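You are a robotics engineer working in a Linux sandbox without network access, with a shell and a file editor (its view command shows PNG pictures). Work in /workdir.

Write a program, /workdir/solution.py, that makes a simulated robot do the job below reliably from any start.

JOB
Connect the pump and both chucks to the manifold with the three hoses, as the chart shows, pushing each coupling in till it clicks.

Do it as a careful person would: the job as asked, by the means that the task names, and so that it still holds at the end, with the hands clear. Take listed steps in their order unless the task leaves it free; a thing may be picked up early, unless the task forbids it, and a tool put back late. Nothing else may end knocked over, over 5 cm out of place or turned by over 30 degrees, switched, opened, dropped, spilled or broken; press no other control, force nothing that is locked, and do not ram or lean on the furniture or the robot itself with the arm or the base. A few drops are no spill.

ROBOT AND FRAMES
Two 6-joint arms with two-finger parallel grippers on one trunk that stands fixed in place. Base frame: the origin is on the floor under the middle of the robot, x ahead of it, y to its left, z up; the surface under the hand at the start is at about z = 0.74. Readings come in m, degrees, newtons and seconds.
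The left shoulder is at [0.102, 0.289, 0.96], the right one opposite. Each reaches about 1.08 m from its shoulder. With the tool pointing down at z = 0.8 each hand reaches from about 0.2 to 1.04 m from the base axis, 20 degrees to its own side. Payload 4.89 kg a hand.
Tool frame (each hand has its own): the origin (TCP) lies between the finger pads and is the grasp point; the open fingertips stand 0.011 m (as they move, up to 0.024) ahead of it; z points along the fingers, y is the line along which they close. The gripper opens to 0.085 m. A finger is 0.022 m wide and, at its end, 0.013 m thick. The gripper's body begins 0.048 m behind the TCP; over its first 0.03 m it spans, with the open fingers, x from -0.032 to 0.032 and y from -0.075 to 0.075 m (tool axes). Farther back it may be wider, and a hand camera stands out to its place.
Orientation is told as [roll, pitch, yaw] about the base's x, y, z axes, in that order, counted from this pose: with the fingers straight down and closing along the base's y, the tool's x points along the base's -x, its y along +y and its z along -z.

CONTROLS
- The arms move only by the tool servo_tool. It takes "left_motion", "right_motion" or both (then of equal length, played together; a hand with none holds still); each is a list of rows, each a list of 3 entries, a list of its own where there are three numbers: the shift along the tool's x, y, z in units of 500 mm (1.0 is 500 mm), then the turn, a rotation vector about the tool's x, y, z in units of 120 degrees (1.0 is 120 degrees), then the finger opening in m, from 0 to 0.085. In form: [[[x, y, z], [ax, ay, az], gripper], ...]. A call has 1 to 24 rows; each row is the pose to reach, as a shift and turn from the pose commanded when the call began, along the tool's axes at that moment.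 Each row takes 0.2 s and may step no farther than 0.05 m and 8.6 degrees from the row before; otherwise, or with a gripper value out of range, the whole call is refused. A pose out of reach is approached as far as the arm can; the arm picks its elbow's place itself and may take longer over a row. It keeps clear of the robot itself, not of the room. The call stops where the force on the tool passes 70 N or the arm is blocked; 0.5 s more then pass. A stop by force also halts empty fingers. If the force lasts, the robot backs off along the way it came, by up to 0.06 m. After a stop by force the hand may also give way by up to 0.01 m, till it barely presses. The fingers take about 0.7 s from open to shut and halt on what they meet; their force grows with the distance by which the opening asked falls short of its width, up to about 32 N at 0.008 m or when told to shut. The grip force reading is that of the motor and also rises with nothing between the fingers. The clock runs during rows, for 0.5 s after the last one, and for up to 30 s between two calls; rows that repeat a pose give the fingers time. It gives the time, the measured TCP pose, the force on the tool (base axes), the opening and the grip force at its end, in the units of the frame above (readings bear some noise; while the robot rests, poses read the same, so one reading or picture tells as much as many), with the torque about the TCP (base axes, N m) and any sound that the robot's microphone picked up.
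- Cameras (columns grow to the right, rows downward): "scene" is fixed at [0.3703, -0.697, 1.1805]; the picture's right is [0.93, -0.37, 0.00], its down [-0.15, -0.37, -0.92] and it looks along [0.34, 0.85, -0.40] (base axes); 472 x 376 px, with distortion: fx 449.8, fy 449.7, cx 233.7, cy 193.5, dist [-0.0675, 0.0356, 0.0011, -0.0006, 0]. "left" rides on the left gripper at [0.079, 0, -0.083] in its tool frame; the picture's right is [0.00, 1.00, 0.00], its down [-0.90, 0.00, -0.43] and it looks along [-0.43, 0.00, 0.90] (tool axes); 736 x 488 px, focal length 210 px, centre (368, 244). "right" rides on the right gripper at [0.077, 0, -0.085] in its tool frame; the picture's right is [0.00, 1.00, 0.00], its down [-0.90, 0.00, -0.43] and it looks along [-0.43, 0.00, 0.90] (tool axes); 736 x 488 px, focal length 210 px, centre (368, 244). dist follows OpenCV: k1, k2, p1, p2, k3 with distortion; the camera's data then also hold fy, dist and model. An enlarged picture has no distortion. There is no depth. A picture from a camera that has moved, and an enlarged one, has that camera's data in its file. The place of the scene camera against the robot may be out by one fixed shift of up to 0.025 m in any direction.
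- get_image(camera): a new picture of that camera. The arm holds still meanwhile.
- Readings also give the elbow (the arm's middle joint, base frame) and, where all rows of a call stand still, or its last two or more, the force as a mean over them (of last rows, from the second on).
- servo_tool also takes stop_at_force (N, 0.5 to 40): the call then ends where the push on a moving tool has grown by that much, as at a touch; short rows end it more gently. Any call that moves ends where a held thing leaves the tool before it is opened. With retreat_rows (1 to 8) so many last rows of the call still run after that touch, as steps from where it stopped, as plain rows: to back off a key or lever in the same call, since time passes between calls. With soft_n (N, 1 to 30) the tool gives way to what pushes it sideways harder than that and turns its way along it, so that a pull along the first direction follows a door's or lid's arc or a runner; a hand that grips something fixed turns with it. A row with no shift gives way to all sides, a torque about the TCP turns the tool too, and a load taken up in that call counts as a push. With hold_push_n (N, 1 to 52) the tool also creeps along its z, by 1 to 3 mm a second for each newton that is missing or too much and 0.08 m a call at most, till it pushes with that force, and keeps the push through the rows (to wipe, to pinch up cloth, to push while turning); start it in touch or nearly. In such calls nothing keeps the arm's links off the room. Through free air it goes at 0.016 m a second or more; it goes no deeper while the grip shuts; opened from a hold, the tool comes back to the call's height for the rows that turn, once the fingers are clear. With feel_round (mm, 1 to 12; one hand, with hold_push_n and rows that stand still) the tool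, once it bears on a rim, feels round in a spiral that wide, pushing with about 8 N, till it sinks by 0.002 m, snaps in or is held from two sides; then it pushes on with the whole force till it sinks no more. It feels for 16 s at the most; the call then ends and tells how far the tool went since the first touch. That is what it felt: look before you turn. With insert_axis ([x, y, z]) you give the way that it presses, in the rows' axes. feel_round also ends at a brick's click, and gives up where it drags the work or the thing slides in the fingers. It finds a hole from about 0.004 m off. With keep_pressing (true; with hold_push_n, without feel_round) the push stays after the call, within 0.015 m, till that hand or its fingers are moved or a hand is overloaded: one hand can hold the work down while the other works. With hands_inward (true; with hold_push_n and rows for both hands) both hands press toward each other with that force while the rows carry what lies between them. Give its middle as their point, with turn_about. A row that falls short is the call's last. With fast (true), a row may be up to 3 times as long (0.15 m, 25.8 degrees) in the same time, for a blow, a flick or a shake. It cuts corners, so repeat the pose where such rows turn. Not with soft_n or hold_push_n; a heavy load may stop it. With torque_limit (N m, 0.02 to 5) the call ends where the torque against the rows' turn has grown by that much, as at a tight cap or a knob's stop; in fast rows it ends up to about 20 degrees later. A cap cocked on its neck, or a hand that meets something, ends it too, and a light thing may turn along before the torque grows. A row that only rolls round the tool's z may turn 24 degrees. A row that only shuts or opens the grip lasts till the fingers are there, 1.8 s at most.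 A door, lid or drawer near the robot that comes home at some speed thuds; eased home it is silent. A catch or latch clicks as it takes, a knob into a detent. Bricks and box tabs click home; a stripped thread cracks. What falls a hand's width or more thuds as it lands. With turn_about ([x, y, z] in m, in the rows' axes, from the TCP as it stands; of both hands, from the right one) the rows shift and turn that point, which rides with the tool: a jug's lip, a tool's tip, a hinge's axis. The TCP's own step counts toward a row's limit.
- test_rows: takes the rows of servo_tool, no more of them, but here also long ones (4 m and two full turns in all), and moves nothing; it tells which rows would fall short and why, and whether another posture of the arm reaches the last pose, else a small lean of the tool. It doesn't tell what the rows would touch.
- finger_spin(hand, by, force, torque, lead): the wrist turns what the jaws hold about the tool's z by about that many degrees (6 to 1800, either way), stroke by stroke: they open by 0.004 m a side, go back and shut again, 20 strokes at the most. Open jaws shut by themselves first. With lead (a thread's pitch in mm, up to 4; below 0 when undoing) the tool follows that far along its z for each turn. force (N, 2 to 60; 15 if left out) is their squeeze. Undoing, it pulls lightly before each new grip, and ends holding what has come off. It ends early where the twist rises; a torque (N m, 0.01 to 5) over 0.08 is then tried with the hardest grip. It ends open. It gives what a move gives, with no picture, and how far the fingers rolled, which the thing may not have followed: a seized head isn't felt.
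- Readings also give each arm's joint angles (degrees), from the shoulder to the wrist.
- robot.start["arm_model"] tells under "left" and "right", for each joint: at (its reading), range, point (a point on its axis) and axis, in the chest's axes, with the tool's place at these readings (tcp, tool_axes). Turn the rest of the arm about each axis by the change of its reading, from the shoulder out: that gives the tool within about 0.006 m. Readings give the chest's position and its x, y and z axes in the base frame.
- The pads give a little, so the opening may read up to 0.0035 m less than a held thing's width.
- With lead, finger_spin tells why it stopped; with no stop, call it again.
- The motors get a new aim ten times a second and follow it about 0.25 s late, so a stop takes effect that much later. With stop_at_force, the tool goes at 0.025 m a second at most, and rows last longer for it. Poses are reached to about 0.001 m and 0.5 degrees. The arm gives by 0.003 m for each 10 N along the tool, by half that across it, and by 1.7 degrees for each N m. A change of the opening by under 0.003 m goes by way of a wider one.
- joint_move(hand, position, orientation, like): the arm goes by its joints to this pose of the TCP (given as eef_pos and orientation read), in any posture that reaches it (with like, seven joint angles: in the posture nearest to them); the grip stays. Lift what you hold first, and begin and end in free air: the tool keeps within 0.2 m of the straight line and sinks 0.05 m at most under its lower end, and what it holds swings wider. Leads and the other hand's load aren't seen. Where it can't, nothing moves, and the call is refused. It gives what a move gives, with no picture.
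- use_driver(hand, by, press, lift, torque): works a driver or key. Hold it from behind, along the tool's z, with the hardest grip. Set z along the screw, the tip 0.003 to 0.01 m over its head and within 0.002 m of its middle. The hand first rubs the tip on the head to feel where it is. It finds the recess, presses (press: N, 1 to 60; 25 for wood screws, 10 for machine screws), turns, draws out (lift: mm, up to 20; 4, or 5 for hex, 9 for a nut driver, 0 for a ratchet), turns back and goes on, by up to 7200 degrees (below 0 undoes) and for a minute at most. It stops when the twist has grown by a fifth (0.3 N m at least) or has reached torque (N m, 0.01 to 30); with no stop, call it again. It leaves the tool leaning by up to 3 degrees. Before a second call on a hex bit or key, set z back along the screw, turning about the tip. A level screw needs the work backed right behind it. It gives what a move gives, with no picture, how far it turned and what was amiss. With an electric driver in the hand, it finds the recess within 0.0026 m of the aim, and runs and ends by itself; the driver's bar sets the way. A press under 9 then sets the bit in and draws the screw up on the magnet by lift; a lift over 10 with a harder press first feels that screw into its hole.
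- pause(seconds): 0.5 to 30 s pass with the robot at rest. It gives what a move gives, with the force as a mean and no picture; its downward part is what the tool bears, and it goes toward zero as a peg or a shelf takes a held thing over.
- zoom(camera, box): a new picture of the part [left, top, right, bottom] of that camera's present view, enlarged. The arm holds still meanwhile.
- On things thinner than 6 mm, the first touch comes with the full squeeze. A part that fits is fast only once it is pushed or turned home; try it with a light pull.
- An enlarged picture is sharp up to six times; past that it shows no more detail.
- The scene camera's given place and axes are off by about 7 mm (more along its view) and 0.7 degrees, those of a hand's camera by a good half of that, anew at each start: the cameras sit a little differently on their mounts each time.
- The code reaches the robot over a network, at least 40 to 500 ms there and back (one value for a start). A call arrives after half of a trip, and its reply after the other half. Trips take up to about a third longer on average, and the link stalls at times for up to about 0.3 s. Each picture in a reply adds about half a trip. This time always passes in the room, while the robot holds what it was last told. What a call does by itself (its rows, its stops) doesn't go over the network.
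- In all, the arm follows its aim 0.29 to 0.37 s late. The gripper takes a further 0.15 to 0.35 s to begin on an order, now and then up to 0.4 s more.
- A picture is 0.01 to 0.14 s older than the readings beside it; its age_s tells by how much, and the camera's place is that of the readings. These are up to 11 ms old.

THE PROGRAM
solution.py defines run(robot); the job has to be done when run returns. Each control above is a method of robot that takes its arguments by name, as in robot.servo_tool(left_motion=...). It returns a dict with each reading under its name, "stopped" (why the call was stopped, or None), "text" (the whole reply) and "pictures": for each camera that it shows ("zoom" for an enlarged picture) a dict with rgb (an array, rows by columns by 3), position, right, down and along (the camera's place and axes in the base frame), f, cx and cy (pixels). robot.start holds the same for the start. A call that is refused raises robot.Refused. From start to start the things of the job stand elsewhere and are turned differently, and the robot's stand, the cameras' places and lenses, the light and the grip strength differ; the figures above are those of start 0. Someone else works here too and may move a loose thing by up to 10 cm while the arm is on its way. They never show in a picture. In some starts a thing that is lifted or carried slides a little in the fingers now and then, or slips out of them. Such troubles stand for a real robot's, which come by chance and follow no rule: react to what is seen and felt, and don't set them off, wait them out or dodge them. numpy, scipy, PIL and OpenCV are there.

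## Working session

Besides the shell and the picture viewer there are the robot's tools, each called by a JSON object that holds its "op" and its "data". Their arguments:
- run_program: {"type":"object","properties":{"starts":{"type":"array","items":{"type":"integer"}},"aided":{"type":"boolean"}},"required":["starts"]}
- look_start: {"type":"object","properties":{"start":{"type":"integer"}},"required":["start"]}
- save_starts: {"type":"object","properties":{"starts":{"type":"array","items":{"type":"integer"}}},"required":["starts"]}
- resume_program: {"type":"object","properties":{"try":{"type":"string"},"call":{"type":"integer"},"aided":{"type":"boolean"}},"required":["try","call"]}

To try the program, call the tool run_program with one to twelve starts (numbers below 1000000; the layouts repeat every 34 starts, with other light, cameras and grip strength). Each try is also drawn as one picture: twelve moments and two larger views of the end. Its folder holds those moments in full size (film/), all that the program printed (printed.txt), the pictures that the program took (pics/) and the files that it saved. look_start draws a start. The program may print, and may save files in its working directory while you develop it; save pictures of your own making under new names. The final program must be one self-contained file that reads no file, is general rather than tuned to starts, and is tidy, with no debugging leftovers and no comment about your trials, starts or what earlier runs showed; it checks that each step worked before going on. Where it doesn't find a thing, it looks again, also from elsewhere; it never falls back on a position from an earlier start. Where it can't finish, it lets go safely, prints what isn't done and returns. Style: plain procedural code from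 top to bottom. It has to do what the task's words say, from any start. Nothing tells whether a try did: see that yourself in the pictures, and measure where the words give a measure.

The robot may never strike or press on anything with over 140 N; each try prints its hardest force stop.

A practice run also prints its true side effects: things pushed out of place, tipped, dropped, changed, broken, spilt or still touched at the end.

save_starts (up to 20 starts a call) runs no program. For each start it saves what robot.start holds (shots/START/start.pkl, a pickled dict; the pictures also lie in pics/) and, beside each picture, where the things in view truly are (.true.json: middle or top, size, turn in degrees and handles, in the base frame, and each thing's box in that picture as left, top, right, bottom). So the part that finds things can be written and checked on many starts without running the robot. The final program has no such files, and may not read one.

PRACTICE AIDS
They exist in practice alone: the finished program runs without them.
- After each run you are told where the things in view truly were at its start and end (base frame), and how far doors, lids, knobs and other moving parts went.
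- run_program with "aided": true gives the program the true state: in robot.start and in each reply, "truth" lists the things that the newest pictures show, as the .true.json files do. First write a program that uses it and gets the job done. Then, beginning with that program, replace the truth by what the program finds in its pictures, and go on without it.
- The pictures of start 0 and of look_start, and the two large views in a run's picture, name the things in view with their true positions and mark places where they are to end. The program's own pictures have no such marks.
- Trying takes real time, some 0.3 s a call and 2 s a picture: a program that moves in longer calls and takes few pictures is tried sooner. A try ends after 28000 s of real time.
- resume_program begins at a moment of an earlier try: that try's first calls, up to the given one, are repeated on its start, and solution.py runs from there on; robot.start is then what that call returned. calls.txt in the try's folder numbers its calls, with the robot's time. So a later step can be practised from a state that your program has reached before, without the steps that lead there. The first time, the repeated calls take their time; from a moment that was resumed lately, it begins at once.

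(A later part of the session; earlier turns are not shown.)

View /workdir/v/s.png

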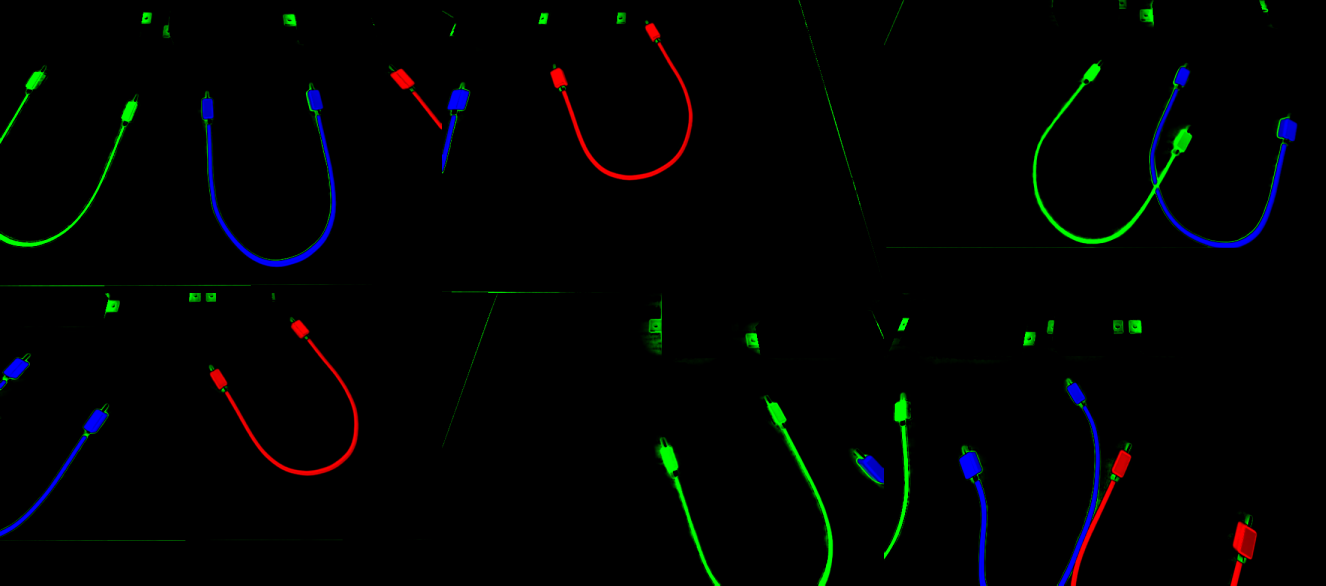

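```bash
cd /workdir && ls -la . src runs && cat build.sh && for f in src/*.py; do echo "=== $f"; cat $f; done
```

```text
.:
total 116
drwxr-xr-x  9 agent agent  4096 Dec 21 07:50 .
drwxr-xr-x 22 root  root   4096 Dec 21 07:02 ..
drwxr-xr-x  2 agent agent  4096 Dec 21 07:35 __pycache__
-rwxr-xr-x  1 agent agent    98 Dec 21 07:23 build.sh
-rw-r--r--  1 agent agent   200 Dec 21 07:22 dev.py
-rw-r--r--  1 agent agent  1276 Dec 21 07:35 devrun.py
-rw-r--r--  1 agent agent   984 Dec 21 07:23 exp1.py
-rw-r--r--  1 agent agent  2366 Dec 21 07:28 exp2.py
-rw-r--r--  1 agent agent  3021 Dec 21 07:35 exp3.py
-rw-r--r--  1 agent agent   855 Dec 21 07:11 geo.py
-rw-r--r--  1 agent agent  1236 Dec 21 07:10 lib0.py
drwxr-xr-x  2 agent agent  4096 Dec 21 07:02 pics
drwxr-xr-x 23 agent agent  4096 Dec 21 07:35 runs
-rw-r--r--  1 agent agent   855 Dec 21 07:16 sheet.py
drwxr-xr-x 22 agent agent  4096 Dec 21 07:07 shots
-rw-r--r--  1 agent agent 17959 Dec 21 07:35 solution.py
drwxr-xr-x  2 agent agent  4096 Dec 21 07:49 src
drwxr-xr-x  3 agent agent  4096 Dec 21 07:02 start0
-rw-r--r--  1 agent agent   473 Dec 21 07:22 t1.py
-rw-r--r--  1 agent agent   518 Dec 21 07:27 t2.py
-rw-r--r--  1 agent agent   531 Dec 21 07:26 t3.py
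-rw-r--r--  1 agent agent   917 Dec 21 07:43 t4.py
-rw-r--r--  1 agent agent  1600 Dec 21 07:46 t5.py
-rw-r--r--  1 agent agent  1591 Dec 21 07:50 t6.py
drwxr-xr-x  2 agent agent  4096 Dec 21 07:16 v

runs:
total 92
drwxr-xr-x 23 agent agent 4096 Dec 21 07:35 .
drwxr-xr-x  9 agent agent 4096 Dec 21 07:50 ..
drwxr-xr-x  3 agent agent 4096 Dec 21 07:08 002_start1
drwxr-xr-x  4 agent agent 4096 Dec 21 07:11 003_start0
drwxr-xr-x  4 agent agent 4096 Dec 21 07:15 004_start0
drwxr-xr-x  4 agent agent 4096 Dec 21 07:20 005_start0
drwxr-xr-x  4 agent agent 4096 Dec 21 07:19 005_start1
drwxr-xr-x  4 agent agent 4096 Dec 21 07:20 005_start10
drwxr-xr-x  4 agent agent 4096 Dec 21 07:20 005_start12
drwxr-xr-x  4 agent agent 4096 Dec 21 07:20 005_start14
drwxr-xr-x  4 agent agent 4096 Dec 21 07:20 005_start17
drwxr-xr-x  4 agent agent 4096 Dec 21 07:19 005_start3
drwxr-xr-x  4 agent agent 4096 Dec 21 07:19 005_start4
drwxr-xr-x  4 agent agent 4096 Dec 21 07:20 005_start6
drwxr-xr-x  4 agent agent 4096 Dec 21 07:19 005_start7
drwxr-xr-x  4 agent agent 4096 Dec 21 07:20 005_start8
drwxr-xr-x  4 agent agent 4096 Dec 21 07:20 005_start9
drwxr-xr-x  4 agent agent 4096 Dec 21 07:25 006_start0
drwxr-xr-x  4 agent agent 4096 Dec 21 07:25 006_start17
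drwxr-xr-x  4 agent agent 4096 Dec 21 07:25 006_start4
drwxr-xr-x  4 agent agent 4096 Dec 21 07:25 006_start7
drwxr-xr-x  4 agent agent 4096 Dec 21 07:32 007_start0
drwxr-xr-x  4 agent agent 4096 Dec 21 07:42 008_start0

src:
total 44
drwxr-xr-x 2 agent agent 4096 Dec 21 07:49 .
drwxr-xr-x 9 agent agent 4096 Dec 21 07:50 ..
-rw-r--r-- 1 agent agent 1297 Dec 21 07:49 a_head.py
-rw-r--r-- 1 agent agent 2287 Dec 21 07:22 b_cam.py
-rw-r--r-- 1 agent agent 5386 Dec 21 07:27 c_ports.py
-rw-r--r-- 1 agent agent 8652 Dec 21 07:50 d_coupling.py
-rw-r--r-- 1 agent agent 3212 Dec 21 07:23 m_move.py
-rw-r--r-- 1 agent agent 1891 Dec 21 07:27 n_survey.py
#!/bin/bash
cd /workdir; cat src/[a-y]_*.py "$@" > solution.py; python3 -m py_compile solution.py
=== src/a_head.py
"""Connects the pump and both chucks to the manifold with the three hoses.

The chart joins the two ports that are ringed in a hose's colour: black from the pump to the
manifold's PUMP port, blue from A to chuck A, red from B to chuck B.
"""
import itertools
from types import SimpleNamespace

import cv2
import numpy as np
from scipy import ndimage
from scipy.optimize import least_squares
from scipy.spatial.transform import Rotation

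HANDS = ("left", "right")
COLOURS = ("black", "blue", "red")
PORTS = (("pump", "black"), ("manifold PUMP", "black"), ("manifold A", "blue"),
         ("manifold B", "red"), ("chuck A", "blue"), ("chuck B", "red"))
UP = np.array([0.0, 0.0, 1.0])
FINGERS_DOWN = np.diag([-1.0, 1.0, -1.0])

# Sizes of the things, in metres.
TABLE_Z = 0.74
PORT_HEIGHT = 0.032
HOLE_RADIUS, RING_INNER, RING_OUTER = 0.0044, 0.0078, 0.0117
BODY_HALF, BODY_ROUNDING = np.array([0.015, 0.0085, 0.0085]), 0.0025
NIPPLE_TIP, HOSE_START = 0.028, 0.023  # ahead of and behind the middle of a coupling's body
HOSE_RADIUS, HOSE_LENGTH = 0.003, 0.42
# The port in the middle of each device's face, and the device's half width, depth and height.
DEVICES = ((0, 0.049, 0.110, 0.079), (2, 0.079, 0.056, 0.060), (4, 0.044, 0.099, 0.059), (5, 0.044, 0.099, 0.059))

WIDE_BOX = (158, 2, 578, 280)
=== src/b_cam.py


# ---------------------------------------------------------------- geometry and cameras

def heading(yaw):
    return np.array([np.cos(np.radians(yaw)), np.sin(np.radians(yaw)), 0.0])


def yaw_of(direction):
    return float(np.degrees(np.arctan2(direction[1], direction[0])))


def wrap(angle):
    return (angle + 180.0) % 360.0 - 180.0


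def tool_axes(yaw, tilt):
    """The tool's axes with the fingers leaning by tilt towards the heading yaw."""
    return Rotation.from_euler("xyz", [0.0, -tilt, yaw], degrees=True).as_matrix() @ FINGERS_DOWN


def make_view(picture, mount=np.zeros(6)):
    """A picture with its camera's pose, corrected by the mount's shift and turn (camera axes)."""
    axes = np.column_stack([picture["right"], picture["down"], picture["along"]])
    return SimpleNamespace(rgb=picture["rgb"], picture=picture, f=picture["f"],
                           centre=np.array([picture["cx"], picture["cy"]]) - 0.5,
                           position=np.asarray(picture["position"]) + axes @ mount[:3],
                           axes=axes @ Rotation.from_rotvec(mount[3:]).as_matrix())


def project(view, points):
    local = (np.asarray(points) - view.position) @ view.axes
    return view.centre + view.f * local[..., :2] / np.maximum(local[..., 2:], 1e-4)


def on_plane(view, pixels, point, normal):
    """Where the rays through these pixels meet a plane."""
    flat = (np.asarray(pixels, float) - view.centre) / view.f
    rays = np.concatenate([flat, np.ones(flat.shape[:-1] + (1,))], -1) @ view.axes.T
    return view.position + rays * (((point - view.position) @ normal) / (rays @ normal))[..., None]


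def sample(view, points, image=None):
    """The picture's values at a grid of points in space, and which of them it shows."""
    image = view.rgb if image is None else image
    pixels = project(view, points).astype(np.float32)
    limit = np.array(image.shape[1::-1]) - 1
    values = cv2.remap(image.astype(np.float32), pixels[..., 0], pixels[..., 1], cv2.INTER_LINEAR,
                       borderMode=cv2.BORDER_REPLICATE)
    return values, ((pixels >= 0) & (pixels <= limit)).all(-1)


def grid(origin, across, down, columns, rows):
    return origin + np.asarray(columns)[None, :, None] * across + np.asarray(rows)[:, None, None] * down
=== src/c_ports.py


# ---------------------------------------------------------------- seeing the ports

def ring_template(step):
    span = np.arange(-round(0.0145 / step), round(0.0145 / step) + 1) * step
    radius = np.hypot(*np.meshgrid(span, span))
    dark = (radius < HOLE_RADIUS) | ((radius > RING_INNER) & (radius < RING_OUTER))
    template = cv2.GaussianBlur(1.0 - dark.astype(np.float32), (0, 0), 0.001 / step)
    return template - cv2.GaussianBlur(template, (0, 0), 0.004 / step)


def ring_match(view, points, step):
    """How much the picture looks like a port at each point of a grid on an upright plane."""
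    rgb, shown = sample(view, points)
    shade = np.log(rgb.min(-1) + 8.0)
    shade -= cv2.GaussianBlur(shade, (0, 0), 0.004 / step)
    template = ring_template(step)
    half = len(template) // 2
    score = np.zeros(shade.shape, np.float32)
    score[half:-half, half:-half] = cv2.matchTemplate(shade, template, cv2.TM_CCOEFF_NORMED)
    return score * (ndimage.minimum_filter(shown, 2 * half - 1) > 0)


def fit_ring(view, guess, inward, reach):
    """The middle and colour of the port near guess, on the upright plane through it, or None."""
    side = np.cross(UP, inward)
    span = np.arange(-(reach + 0.016), reach + 0.016, 0.0005)
    points = grid(guess, side, UP, span, span)
    score = ring_match(view, points, 0.0005)
    if score.max() < 0.45:
        return None
    middle = points[np.unravel_index(score.argmax(), score.shape)]
    radii = np.arange(0.002, 0.0140, 0.00025)
    turns = np.linspace(0, 2 * np.pi, 72, endpoint=False)
    spokes = np.cos(turns)[:, None] * side + np.sin(turns)[:, None] * UP
    waves = np.column_stack([np.cos(turns), np.sin(turns), np.cos(2 * turns), np.sin(2 * turns)])
    for _ in range(6):
        rgb, _ = sample(view, middle + radii[None, :, None] * spokes[:, None, :])
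        shade = np.log(rgb.mean(-1) + 20.0)
        shade -= shade.mean(1, keepdims=True)
        profile = np.median(shade, 0)
        slope = np.gradient(profile, radii)
        shifts = -((shade - profile) @ slope) / (slope @ slope)
        weights = np.ones(len(turns))
        for _ in range(4):
            terms = np.linalg.lstsq(waves * weights[:, None], shifts * weights, rcond=None)[0]
            weights = 1.0 / np.sqrt(1.0 + ((shifts - waves @ terms) / 0.00015) ** 2)
        middle = middle + terms[0] * side + terms[1] * UP
    if np.percentile(np.abs(shifts - waves @ terms), 85) > 0.0003:
        return None
    band = np.median(rgb[:, (radii > 0.009) & (radii < 0.0105)], (0, 1)) + 8.0
    gap = np.median(rgb[:, (radii > 0.0055) & (radii < 0.0068)], (0, 1)) + 8.0
    tint = np.log(band / gap)
    colour = "red" if tint[0] - tint[1] > 0.3 else "blue" if tint[2] - tint[0] > 0.45 else "black"
    return SimpleNamespace(middle=middle, colour=colour, picture=view.picture, pixel=project(view, middle))


def find_rings(view):
    """All ports that a picture shows on faces turned towards the robot."""
    ahead, side = heading(0), heading(90)
    level = (TABLE_Z + PORT_HEIGHT) * UP
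    peaks = []
    for x in np.arange(view.position[0] + 0.1, view.position[0] + 0.5, 0.012):
        points = grid(level + x * ahead, side, UP, view.position[1] + np.arange(-0.45, 0.45, 0.001),
                      np.arange(-0.022, 0.0225, 0.001))
        score = ring_match(view, points, 0.001)
        best = (score > 0.5) & (score == ndimage.maximum_filter(score, 15))
        peaks += zip(score[best], points[best])
    rings = []
    for _, point in sorted(peaks, key=lambda peak: -peak[0]):
        point = on_plane(view, project(view, point), level, UP)
        if all(np.linalg.norm(point - ring.middle) > 0.025 for ring in rings):
            ring = fit_ring(view, point, ahead, 0.003)
            if ring is not None:
                rings.append(ring)
    return rings


def adjust(job, sightings):
    """Solves for the ports' places and both cameras' mounts from all (arm, ring) sightings."""
    groups = []
    for arm, ring in sightings:
        for group in groups:
            if group[0][1].colour == ring.colour and np.linalg.norm(group[0][1].middle - ring.middle) < 0.07:
                group.append((arm, ring))
                break
        else:
            groups.append([(arm, ring)])
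    groups = [group for group in groups if len(group) >= 3]
    if not groups:
        return []
    guesses = np.array([np.median([ring.middle for _, ring in group], 0) for group in groups])

    def misfit(unknowns):
        mounts, places = dict(zip(HANDS, unknowns[:12].reshape(2, 6))), unknowns[12:].reshape(-1, 3)
        pixels = [(project(make_view(ring.picture, mounts[arm.hand]), place) - ring.pixel) / 0.3
                  for group, place in zip(groups, places) for arm, ring in group]
        return np.concatenate(pixels + [unknowns[:12] / 0.012, (places - guesses).ravel() / 0.05])

    unknowns = np.concatenate([job.arms[hand].mount for hand in HANDS] + [guesses.ravel()])
    for loss in ("soft_l1", "cauchy"):
        unknowns = least_squares(misfit, unknowns, loss=loss, x_scale=0.001, max_nfev=40).x
    for hand, mount in zip(HANDS, unknowns[:12].reshape(2, 6)):
        job.arms[hand].mount = mount
    ports = [SimpleNamespace(middle=place, colour=group[0][1].colour)
             for group, place in zip(groups, unknowns[12:].reshape(-1, 3))]
    return sorted(ports, key=lambda port: -port.middle[1])
=== src/d_coupling.py


# ---------------------------------------------------------------- seeing the hoses and couplings

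def ramp(value, low, high):
    return np.clip((value - low) / (high - low), 0.0, 1.0)


def add_colour_maps(view, black_range=(0.85, 0.5)):
    """Gives the view a map from 0 to 1 for each hose colour, judged against the table's wood."""
    rgb = cv2.GaussianBlur(view.rgb.astype(np.float32), (0, 0), 0.6) + 10.0
    red, green, blue = np.moveaxis(rgb, -1, 0)
    woody = (red > 1.2 * blue) & (red < 1.3 * green) & (green < 1.1 * red) & (green > 60)
    wood = np.percentile(rgb[woody], 65, axis=0) if woody.sum() > 500 else np.array([200.0, 185.0, 135.0])
    red, green, blue = np.moveaxis(rgb / wood.astype(np.float32), -1, 0)
    redness, blueness = (red - green) / (red + green), (blue - red) / (blue + red)
    view.maps = {"red": ramp(redness, 0.06, 0.40), "blue": ramp(blueness, 0.20, 0.56)}
    coloured = cv2.dilate(ramp(view.maps["red"] + view.maps["blue"], 0.3, 0.7), np.ones((3, 3), np.uint8))
    view.maps["black"] = ramp(np.maximum(red, green), *black_range) * ramp(blueness, 0.0, 0.08) * (1.0 - coloured)
    view.wood = (np.abs(redness) < 0.06) & (blueness > -0.2) & (blueness < 0.06) & (green > 0.4)
    return view


def device_corners(job, margin):
    """The eight corners of each device, grown by the margin."""
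    side = np.cross(UP, job.inward)
    return [np.array([job.ports[index].middle + along * job.inward + across * side + (up - PORT_HEIGHT) * UP
                      for along in (-margin, depth + margin) for across in (-half - margin, half + margin)
                      for up in (0.0, height + margin)])
            for index, half, depth, height in DEVICES]


def keep_table(job, view):
    """Clears the colour maps where the picture shows the devices or lies off the table."""
    keep = np.zeros(view.rgb.shape[:2], np.float32)
    width = int(0.012 * view.f / (view.position[2] - job.table)) | 1
    kernel = np.ones((width, width), np.uint8)
    wood = cv2.morphologyEx(view.wood.astype(np.uint8), cv2.MORPH_OPEN, np.ones((5, 5), np.uint8))
    patches, count = ndimage.label(cv2.dilate(wood, kernel))
    if count:
        largest = patches == 1 + np.bincount(patches.ravel())[1:].argmax()
        cv2.fillConvexPoly(keep, cv2.convexHull(cv2.findNonZero(wood * largest)), 1.0)
    view.on_table = keep.copy()
    for corners in device_corners(job, 0.001):
        if ((corners - view.position) @ view.axes[:, 2]).min() > 0.02:
            cv2.fillConvexPoly(keep, cv2.convexHull(np.round(project(view, corners)).astype(np.int32)), 0.0)
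    view.maps = {colour: values * keep for colour, values in view.maps.items()}
    return view


def coupling_axes(poses):
    """A coupling's pose is its body's middle, then yaw, nose-up pitch and roll in degrees."""
    angles = np.asarray(poses)[..., [5, 4, 3]] * [1.0, -1.0, 1.0]
    return Rotation.from_euler("xyz", angles, degrees=True).as_matrix()


def outline(eyes):
    """The outline of a coupling's colour as seen from each eye: points, outward normals, weights."""
    core = BODY_HALF - BODY_ROUNDING
    corners = np.array(list(itertools.product((-1.0, 1.0), repeat=3)))
    points, normals, weights = [], [], []
    for axis, count in enumerate((7, 4, 4)):
        signs = np.repeat(corners[corners[:, axis] > 0], count, 0)
        places = signs * core
        places[:, axis] = np.tile((np.arange(count) + 0.5) / count * 2 - 1, 4) * core[axis]
        signs[:, axis] = 0.0
        rays = places - eyes[:, None]
        across = np.cross(rays / np.linalg.norm(rays, axis=-1, keepdims=True), np.eye(3)[axis])
        length = np.linalg.norm(across, axis=-1) + 1e-9
        agrees = across * signs
        normal = np.abs(across) * signs / length[..., None]
        points.append(places + BODY_ROUNDING * normal)
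        normals.append(normal)
        weights.append(length * 2 * core[axis] / count * ((agrees.min(-1) >= 0) | (agrees.max(-1) <= 0)))
    rays = corners * core - eyes[:, None]
    first = np.cross(rays, [0.01, 1.0, 0.0])
    second = np.cross(rays, first)
    first, second = (way / np.linalg.norm(way, axis=-1, keepdims=True) for way in (first, second))
    for turn in (np.arange(12) + 0.5) * np.pi / 6:
        normal = np.cos(turn) * first + np.sin(turn) * second
        points.append(corners * core + BODY_ROUNDING * normal)
        normals.append(normal)
        weights.append(BODY_ROUNDING * np.pi / 3 * ((normal * corners).min(-1) >= 0))
    points, normals, weights = (np.concatenate(part, 1) for part in (points, normals, weights))
    rays = points - eyes[:, None]
    rays /= np.linalg.norm(rays, axis=-1, keepdims=True)
    weights *= np.linalg.norm(np.cross(rays, np.array([-0.019, 0.0, 0.0]) - points), axis=-1) > 0.0065
    turns = np.arctan2(eyes[:, 2], eyes[:, 1])[:, None] + np.array([-0.5, 0.0, 0.5])
    rim = np.stack([np.full_like(turns, -HOSE_START), HOSE_RADIUS * np.cos(turns), HOSE_RADIUS * np.sin(turns)], -1)
    rays = rim - eyes[:, None]
    forward = np.cross(rays, np.cross([1.0, 0.0, 0.0], rays))
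    forward /= np.linalg.norm(forward, axis=-1, keepdims=True)
    return (np.concatenate([points, rim], 1), np.concatenate([normals, forward], 1),
            np.concatenate([weights, np.full(turns.shape, 0.004)], 1))


def outline_score(view, colour, poses, band):
    """For each pose, the share of the outline that has the colour inside it and not outside."""
    axes = coupling_axes(poses)
    points, normals, weights = outline(np.einsum("nij,ni->nj", axes, view.position - poses[:, :3]))
    turned = axes.transpose(0, 2, 1)
    inner, outer = (sample(view, poses[:, None, :3] + (points + sign * band * normals) @ turned, view.maps[colour])[0]
                    for sign in (-1.0, 1.0))
    return (inner * (1.0 - outer) * weights).sum(1) / weights.sum(1)


def fit_coupling(views, colour, guess, spread, bands, count=300):
    """The pose about guess, within some spread, whose outline suits the views best, and its score."""
    random = np.random.default_rng(0)
    spread = np.asarray(spread, float)
    best, factor = np.array(guess, float), np.diag(spread)
    for band in bands:
        poses = best + random.standard_normal((count, 6)) @ factor
        poses[0] = best
        scores = np.mean([outline_score(view, colour, poses, band) for view in views], 0)
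        merit = scores - 0.004 * (((poses - guess) / (spread + 1e-9)) ** 2).sum(1)
        order = np.argsort(-merit)
        best, score = poses[order[0]], scores[order[0]]
        leading = poses[order[:count // 12]] - best
        scatter = 0.7 * leading.T @ leading / len(leading) + 0.15 * factor.T @ factor
        free = spread > 0
        factor[np.ix_(free, free)] = np.linalg.cholesky(scatter[np.ix_(free, free)]).T
    return best, float(score)


def hose_behind(view, colour, pose):
    """How plainly a hose of that colour leaves the coupling's rear end."""
    axes = coupling_axes(pose)
    points = grid(pose[:3], axes[:, 1], -axes[:, 0], np.arange(-0.006, 0.0061, 0.001), np.arange(0.025, 0.05, 0.002))
    return float(sample(view, points, view.maps[colour])[0].max(1).mean())


def find_couplings(job, view, colour):
    """The loose couplings of one colour in a view from above, as (pose, score), the best first."""
    step, level = 0.0015, job.table + BODY_HALF[2]
    points = grid(np.append(job.row[:2], level + 0.003), np.cross(UP, job.inward), job.inward,
                  np.arange(-0.75, 0.75, step), np.arange(-0.42, 0.1, step))
    values, shown = sample(view, points, view.maps[colour])
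    disc = cv2.getStructuringElement(cv2.MORPH_ELLIPSE, (11, 11)).astype(np.float32)
    filled = cv2.filter2D(values * shown, -1, disc / disc.sum())
    standing_out = filled - cv2.blur(values, (31, 31))
    peaks = (filled > 0.55) & (standing_out > 0.3) & (standing_out == ndimage.maximum_filter(standing_out, 17))
    found = []
    for point in points[peaks][np.argsort(-standing_out[peaks])[:6]]:
        starts = np.array([[point[0], point[1], level, yaw, 0.0, 0.0] for yaw in range(-90, 90, 10)])
        start = starts[outline_score(view, colour, starts, 0.004).argmax()]
        pose, _ = fit_coupling([view], colour, start, (0.004, 0.004, 0, 25, 0, 0), (0.004, 0.003, 0.002, 0.002), 150)
        pose = max((pose, pose + [0, 0, 0, 180, 0, 0]), key=lambda way: hose_behind(view, colour, way))
        pose, score = fit_coupling([view], colour, pose, (0.002, 0.002, 0, 6, 0, 0), (0.002, 0.0015, 0.0015), 120)
        pose[3] = wrap(pose[3])
        if score > 0.3:
            found.append((pose, score + 0.3 * hose_behind(view, colour, pose)))
    return sorted(found, key=lambda item: -item[1])
=== src/m_move.py


# ---------------------------------------------------------------- moving

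def read(job, reply):
    """Keeps the readings of a reply."""
    for hand in HANDS:
        arm = job.arms[hand]
        turn = Rotation.from_euler("xyz", reply[hand + "_orientation"], degrees=True)
        arm.position, arm.axes = np.array(reply[hand + "_eef_pos"]), turn.as_matrix() @ FINGERS_DOWN
        arm.force = np.array(reply.get(hand + "_mean force", reply[hand + "_contact_force"]))
        arm.width = reply[hand + "_gripper_width"]
    return reply


def rows_through(arm, poses, step, turn=7.5):
    """Rows that lead the tool from its last aim through these (position, axes) poses."""
    start, start_axes = arm.aim
    rows, shift, spin = [], np.zeros(3), np.zeros(3)
    for position, axes in poses:
        to_shift = start_axes.T @ (position - start)
        to_spin = Rotation.from_matrix(start_axes.T @ axes).as_rotvec(degrees=True)
        count = int(max(1, np.ceil(np.linalg.norm(to_shift - shift) / step),
                        np.ceil(np.linalg.norm(to_spin - spin) / turn)))
        for part in np.arange(1, count + 1) / count:
            rows.append((shift + part * (to_shift - shift), spin + part * (to_spin - spin)))
        shift, spin = to_shift, to_spin
    return [(start + start_axes @ shift, start_axes @ Rotation.from_rotvec(spin, degrees=True).as_matrix())
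            for shift, spin in rows]


def as_motion(arm, rows):
    start, start_axes = arm.aim
    return [[(start_axes.T @ (position - start) / 0.5).tolist(),
             (Rotation.from_matrix(start_axes.T @ axes).as_rotvec(degrees=True) / 120.0).tolist(), arm.opening]
            for position, axes in rows]


def move(job, arm, *poses, step=0.04, rest=0, **options):
    """Moves one hand through the poses; returns the last reply."""
    rows = rows_through(arm, poses, step)
    rows += rows[-1:] * rest
    for first in range(0, len(rows), 24):
        part = rows[first:first + 24]
        reply = read(job, job.robot.servo_tool(**{arm.hand + "_motion": as_motion(arm, part)}, **options))
        arm.aim = part[-1]
        if reply["stopped"] or "hold_push_n" in options:
            arm.aim = (arm.position, arm.axes)
            break
    return reply


def look(job, arm, box):
    """An enlarged picture from a hand's camera."""
    return make_view(job.robot.zoom(camera=arm.hand, box=[int(edge) for edge in box])["pictures"]["zoom"], arm.mount)


def pose_to_see(arm, target, yaw, tilt, distance, below=10.0):
    """The tool's pose from which its camera sees target that many degrees clear of the fingertips."""
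    slant = np.radians(tilt + 25.5 - below)
    axes = tool_axes(yaw, tilt)
    return target - distance * (np.sin(slant) * heading(yaw) - np.cos(slant) * UP) - axes @ arm.camera, axes


def begin(robot):
    job = SimpleNamespace(robot=robot, arms={hand: SimpleNamespace(hand=hand) for hand in HANDS})
    read(job, robot.start)
    for arm, side in zip(job.arms.values(), (1.0, -1.0)):
        arm.side, arm.aim, arm.opening, arm.mount = side, (arm.position, arm.axes), 0.085, np.zeros(6)
        arm.camera = arm.axes.T @ (robot.start["pictures"][arm.hand]["position"] - arm.position)
    return job
=== src/n_survey.py


# ---------------------------------------------------------------- finding the ports

def park(job, arm):
    """Takes a hand up and out to its own side."""
    height = max(arm.position[2], TABLE_Z + 0.2)
    move(job, arm, (np.append(arm.position[:2], height), arm.aim[1]),
         (np.array([0.6, 0.47 * arm.side, TABLE_Z + 0.3]), tool_axes(0, 10)))


def see_rings(job, arm, pose):
    move(job, arm, pose, rest=1)
    return [(arm, ring) for ring in find_rings(look(job, arm, WIDE_BOX))]


def survey(job):
    """Looks at the ports from several sides with each hand; True once all six are known."""
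    sightings = []
    for arm in job.arms.values():
        park(job, arm)
    for back, outward, swing in ((0.0, 0.0, 32.0), (0.06, 0.12, 24.0), (-0.06, -0.1, 38.0)):
        for arm in job.arms.values():
            stand = np.array([0.68 - back, 0.08 + (0.2 + outward) * arm.side, TABLE_Z + 0.21])
            first = see_rings(job, arm, (stand, tool_axes(0, 35)))
            sightings += first
            if first:
                outermost = max((ring.middle for _, ring in first), key=lambda middle: middle[1] * arm.side)
                target = outermost - 0.13 * arm.side * heading(90)
                for yaw, tilt, distance in ((0, 12, 0.24), (swing, 35, 0.25), (0, 52, 0.22), (-swing, 35, 0.25)):
                    sightings += see_rings(job, arm, pose_to_see(arm, target, yaw, tilt, distance))
            park(job, arm)
        ports = adjust(job, sightings)
        if [port.colour for port in ports] == [colour for _, colour in PORTS]:
            job.row = np.mean([port.middle for port in ports], 0)
            job.inward = heading(yaw_of(ports[0].middle - ports[-1].middle) - 90)
            for port, (name, _) in zip(ports, PORTS):
                port.name, port.joined = name, False
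            job.ports = ports
            return True
    return False
```

```bash
cd /workdir && for f in dev.py devrun.py exp3.py t6.py sheet.py; do echo "=== $f"; cat $f; done
```

```text
=== dev.py
import glob,pickle,numpy as np
from sheet import sheet
exec(''.join(open(f).read() for f in sorted(glob.glob('/workdir/src/[a-y]_*.py'))))
np.set_printoptions(precision=4,suppress=True,linewidth=200)
=== devrun.py

import pickle
LOG=[]
OUT=open('out.txt','w')
def say(*a):
    OUT.write(' '.join(str(x) for x in a)+'\n'); OUT.flush()
np.set_printoptions(precision=4,suppress=True,linewidth=200)
def brief(arm,r,tag=''):
    h=arm.hand
    extra=[l for l in r['text'].split('\n') if not l.startswith(('left_','right_','left joints','right joints','chest','clock'))]
    say(tag,r['clock'],r[h+'_eef_pos'],r[h+'_orientation'],arm.force.round(1),r[h+'_gripper_width'],r['stopped'] or '',extra or '',[k for k in r if not k.startswith(('left','right','chest','clock','text','pict','stop','truth'))] or '')
def snap(job,arm,n,box):
    r=job.robot.zoom(camera=arm.hand,box=box)
    LOG.append((n,r['pictures']['zoom'],dict(mount=arm.mount,pos=arm.position,axes=arm.axes,truth=r.get('truth'),width=arm.width)))
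    return r.get('truth')
def nearest(truth,colour,p):
    return min((t for t in truth if t['name']==colour+' coupling'),key=lambda t:np.linalg.norm(np.array(t['centre'])-p))
def dump(): pickle.dump(LOG,open('log.pkl','wb'))
def box_on(arm,p,size):
    d=arm.axes.T@(p-arm.position)-arm.camera
    ax=np.array([[0,1,0],[-0.9026,0,-0.4304],[-0.4304,0,0.9026]]); q=ax@d
    u,v=368+210.5*q[0]/q[2],244+210.5*q[1]/q[2]
    return [int(u-size/2),int(v-size/3),int(u+size/2),int(v+size/3)]
=== exp3.py
def run(robot):
    job=begin(robot)
    say(survey(job))
    arm=job.arms['right']
    c=np.array([0.696,-0.225,0.7485])
    for n,(yaw,tilt,d) in dict(top=(28,-15,0.14),side=(-62,42,0.17),rear=(28,25,0.15)).items():
        move(job,arm,pose_to_see(arm,c,yaw,tilt,d),rest=1); snap(job,arm,n,box_on(arm,c,123))
    park(job,arm); last=None
    T=20
    for hand,colour,c,port,err,mode in (('left','black',[0.786,0.312,0.7485],1,[0,0,0],0),('left','black',[0.786,0.453,0.7485],0,[0,0.001,0],0),('left','blue',[0.725,0.196,0.7485],2,[0,0,-0.001],0),('right','red',[0.696,-0.225,0.7485],5,[0,0.002,0.002],1),('right','blue',[0.66,-0.01,0.7485],4,[0,0,0],1)):
        arm=job.arms[hand]; port=job.ports[port]
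        if last is not None and last is not arm: park(job,last)
        last=arm
        move(job,arm,(np.array(c)+[-0.02,0,0.15],tool_axes(0,10)))
        t=nearest(robot.get_image(camera=hand)['truth'],colour,c); c=np.array(t['centre']); c[2]=0.7485; yaw=t['yaw']+90
        say('---',colour,t['centre'],t['yaw'],t['tilt'],err,mode)
        a=heading(yaw); off=-0.014; up=0.020
        g=c+a*off+[0,0,up]; R=tool_axes(yaw,T); arm.opening=0.035
        move(job,arm,(g-a*0.0+[0,0,0.06],R))
        snap(job,arm,'hover',box_on(arm,c,140))
        r=move(job,arm,(g,R))
        arm.opening=0.0
        r=move(job,arm,(g,R),rest=2); brief(arm,r,'closed')
        snap(job,arm,'closed',[297,215,439,309])
        r=move(job,arm,(g+[-0.03,0,0.05],R))
        R=tool_axes(0,T); pre=port.middle+[off-0.0215,0,up]
        r=move(job,arm,(pre+[-0.07,0,0.02],R),(pre+[-0.06,0,0],R),step=0.02)
        t=nearest(snap(job,arm,'far',[297,215,439,309]),colour,arm.position); say(t['centre'],t['yaw'],t['tilt'],arm.position)
        pitch=t['tilt']-90
        if abs(pitch)>2:
            tip=arm.axes.T@(np.array(t['centre'])+0.0215*np.array([np.cos(np.radians(pitch)),0,np.sin(np.radians(pitch))])-arm.position)
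            R=tool_axes(0,T-pitch); pre=port.middle-R@tip
        pre=pre+err
        r=move(job,arm,(pre+[-0.005,0,0],R),step=0.02); brief(arm,r,'pre')
        t=nearest(snap(job,arm,'pre',[297,215,439,309]),colour,arm.position); say(t['centre'],t['yaw'],t['tilt'],port.middle)
        if mode==0:
          for k in range(11):
            r=move(job,arm,(pre+[0.003*k+0.003,0,0],R),rest=2); brief(arm,r,'push')
            if arm.force[0]<-28: break
        else:
            r=move(job,arm,(arm.aim[0],R),rest=3,hold_push_n=22,feel_round=4,insert_axis=list(R.T@job.inward)); brief(arm,r,'feel')
        t=nearest(snap(job,arm,'in',[297,215,439,309]),colour,arm.position); say(t['centre'],t['yaw'],t['tilt'])
        p=arm.position
        r=move(job,arm,(p-[0.004,0,0],R),rest=2); brief(arm,r,'pull')
        r=move(job,arm,(p,R),rest=2); brief(arm,r,'relax')
        arm.opening=0.03
        r=move(job,arm,(arm.position,R),rest=2)
        r=move(job,arm,(arm.position+[-0.02,0,0.06],R))
        t=nearest(snap(job,arm,'up',[266,150,470,285]),colour,port.middle); say(t['centre'],t['yaw'],t['tilt'])
    dump()
=== t6.py
from dev import *
import json,time
def truths(n):
    T={}
    for c in ['scene','left','right']:
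        for t in json.load(open(f'shots/{n}/pics/000_{c}.true.json'))['things']:
            if 'coupling' in t['name']: T[tuple(t['centre'])]=t
    return [(t['name'].split()[0],np.array(t['centre'])-0.0065*heading(t['yaw']+90),t['yaw']+90) for t in T.values()]
def fakejob(front):
    R=[r for r in find_rings(front)]
    m=max(R,key=lambda r:r.middle[1]).middle
    job=SimpleNamespace(inward=heading(0),table=0.74)
    job.ports=[SimpleNamespace(middle=np.array([m[0]-0.004,m[1]-d,0.772])) for d in (0,0.145,0.2,0.255,0.39,0.535)]
    job.row=np.mean([p.middle for p in job.ports],0)
    return job
if __name__=='__main__':
  ims=[]
  for n in (0,1,3,4,6,7,8,9,10,12,14,17):
    L={k:c for k,c,s in pickle.load(open(f'runs/005_start{n}/log.pkl','rb'))}
    job=fakejob(make_view(L['front_left'])); T=truths(n)
    out=[];t0=time.time()
    for h in HANDS:
        v=keep_table(job,add_colour_maps(make_view(L['top_'+h])))
        if n in (6,9,14): ims.append((np.dstack([v.maps['red'],v.maps['black'],v.maps['blue']])*255).astype(np.uint8)[::-1,::-1])
        for c in COLOURS:
            for pose,s in find_couplings(job,v,c):
                t=min((t for t in T if t[0]==c),key=lambda t:np.linalg.norm(t[1]-pose[:3]))
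                d=np.linalg.norm((t[1]-pose[:3])[:2])
                out.append(f'{c[:3]}{s:.2f}'+(f'/{wrap(pose[3]-t[2]):.0f}' if d<0.025 else f'!FALSE{pose[:2].round(2)}'))
    print(n,' '.join(out),'%.1fs'%(time.time()-t0))
  sheet(ims,'v/s.png',cols=3,scale=0.6)
=== sheet.py
import sys,pickle,numpy as np,cv2
def sheet(ims,out,cols=3,scale=0.8,names=None):
    t=[]
    for i,im in enumerate(ims):
        im=cv2.resize(np.ascontiguousarray(im),None,fx=scale,fy=scale,interpolation=cv2.INTER_AREA)
        if names: cv2.putText(im,str(names[i]),(4,16),0,0.55,(255,0,255),1,cv2.LINE_AA)
        t.append(im)
    H=max(i.shape[0] for i in t);W=max(i.shape[1] for i in t)
    o=np.zeros((H*((len(t)+cols-1)//cols),W*cols,3),np.uint8)
    for i,im in enumerate(t): o[H*(i//cols):H*(i//cols)+im.shape[0],W*(i%cols):W*(i%cols)+im.shape[1]]=im if im.ndim==3 else im[...,None]
    cv2.imwrite(out,o[...,::-1])
if __name__=='__main__':
    L=pickle.load(open(sys.argv[1]+'/log.pkl','rb'))
    want=sys.argv[2].split(',')
    L=[l for l in L if l[0] in want]
    sheet([l[1]['rgb'][::-1,::-1] for l in L],'v/s.png',names=[l[0] for l in L])
```

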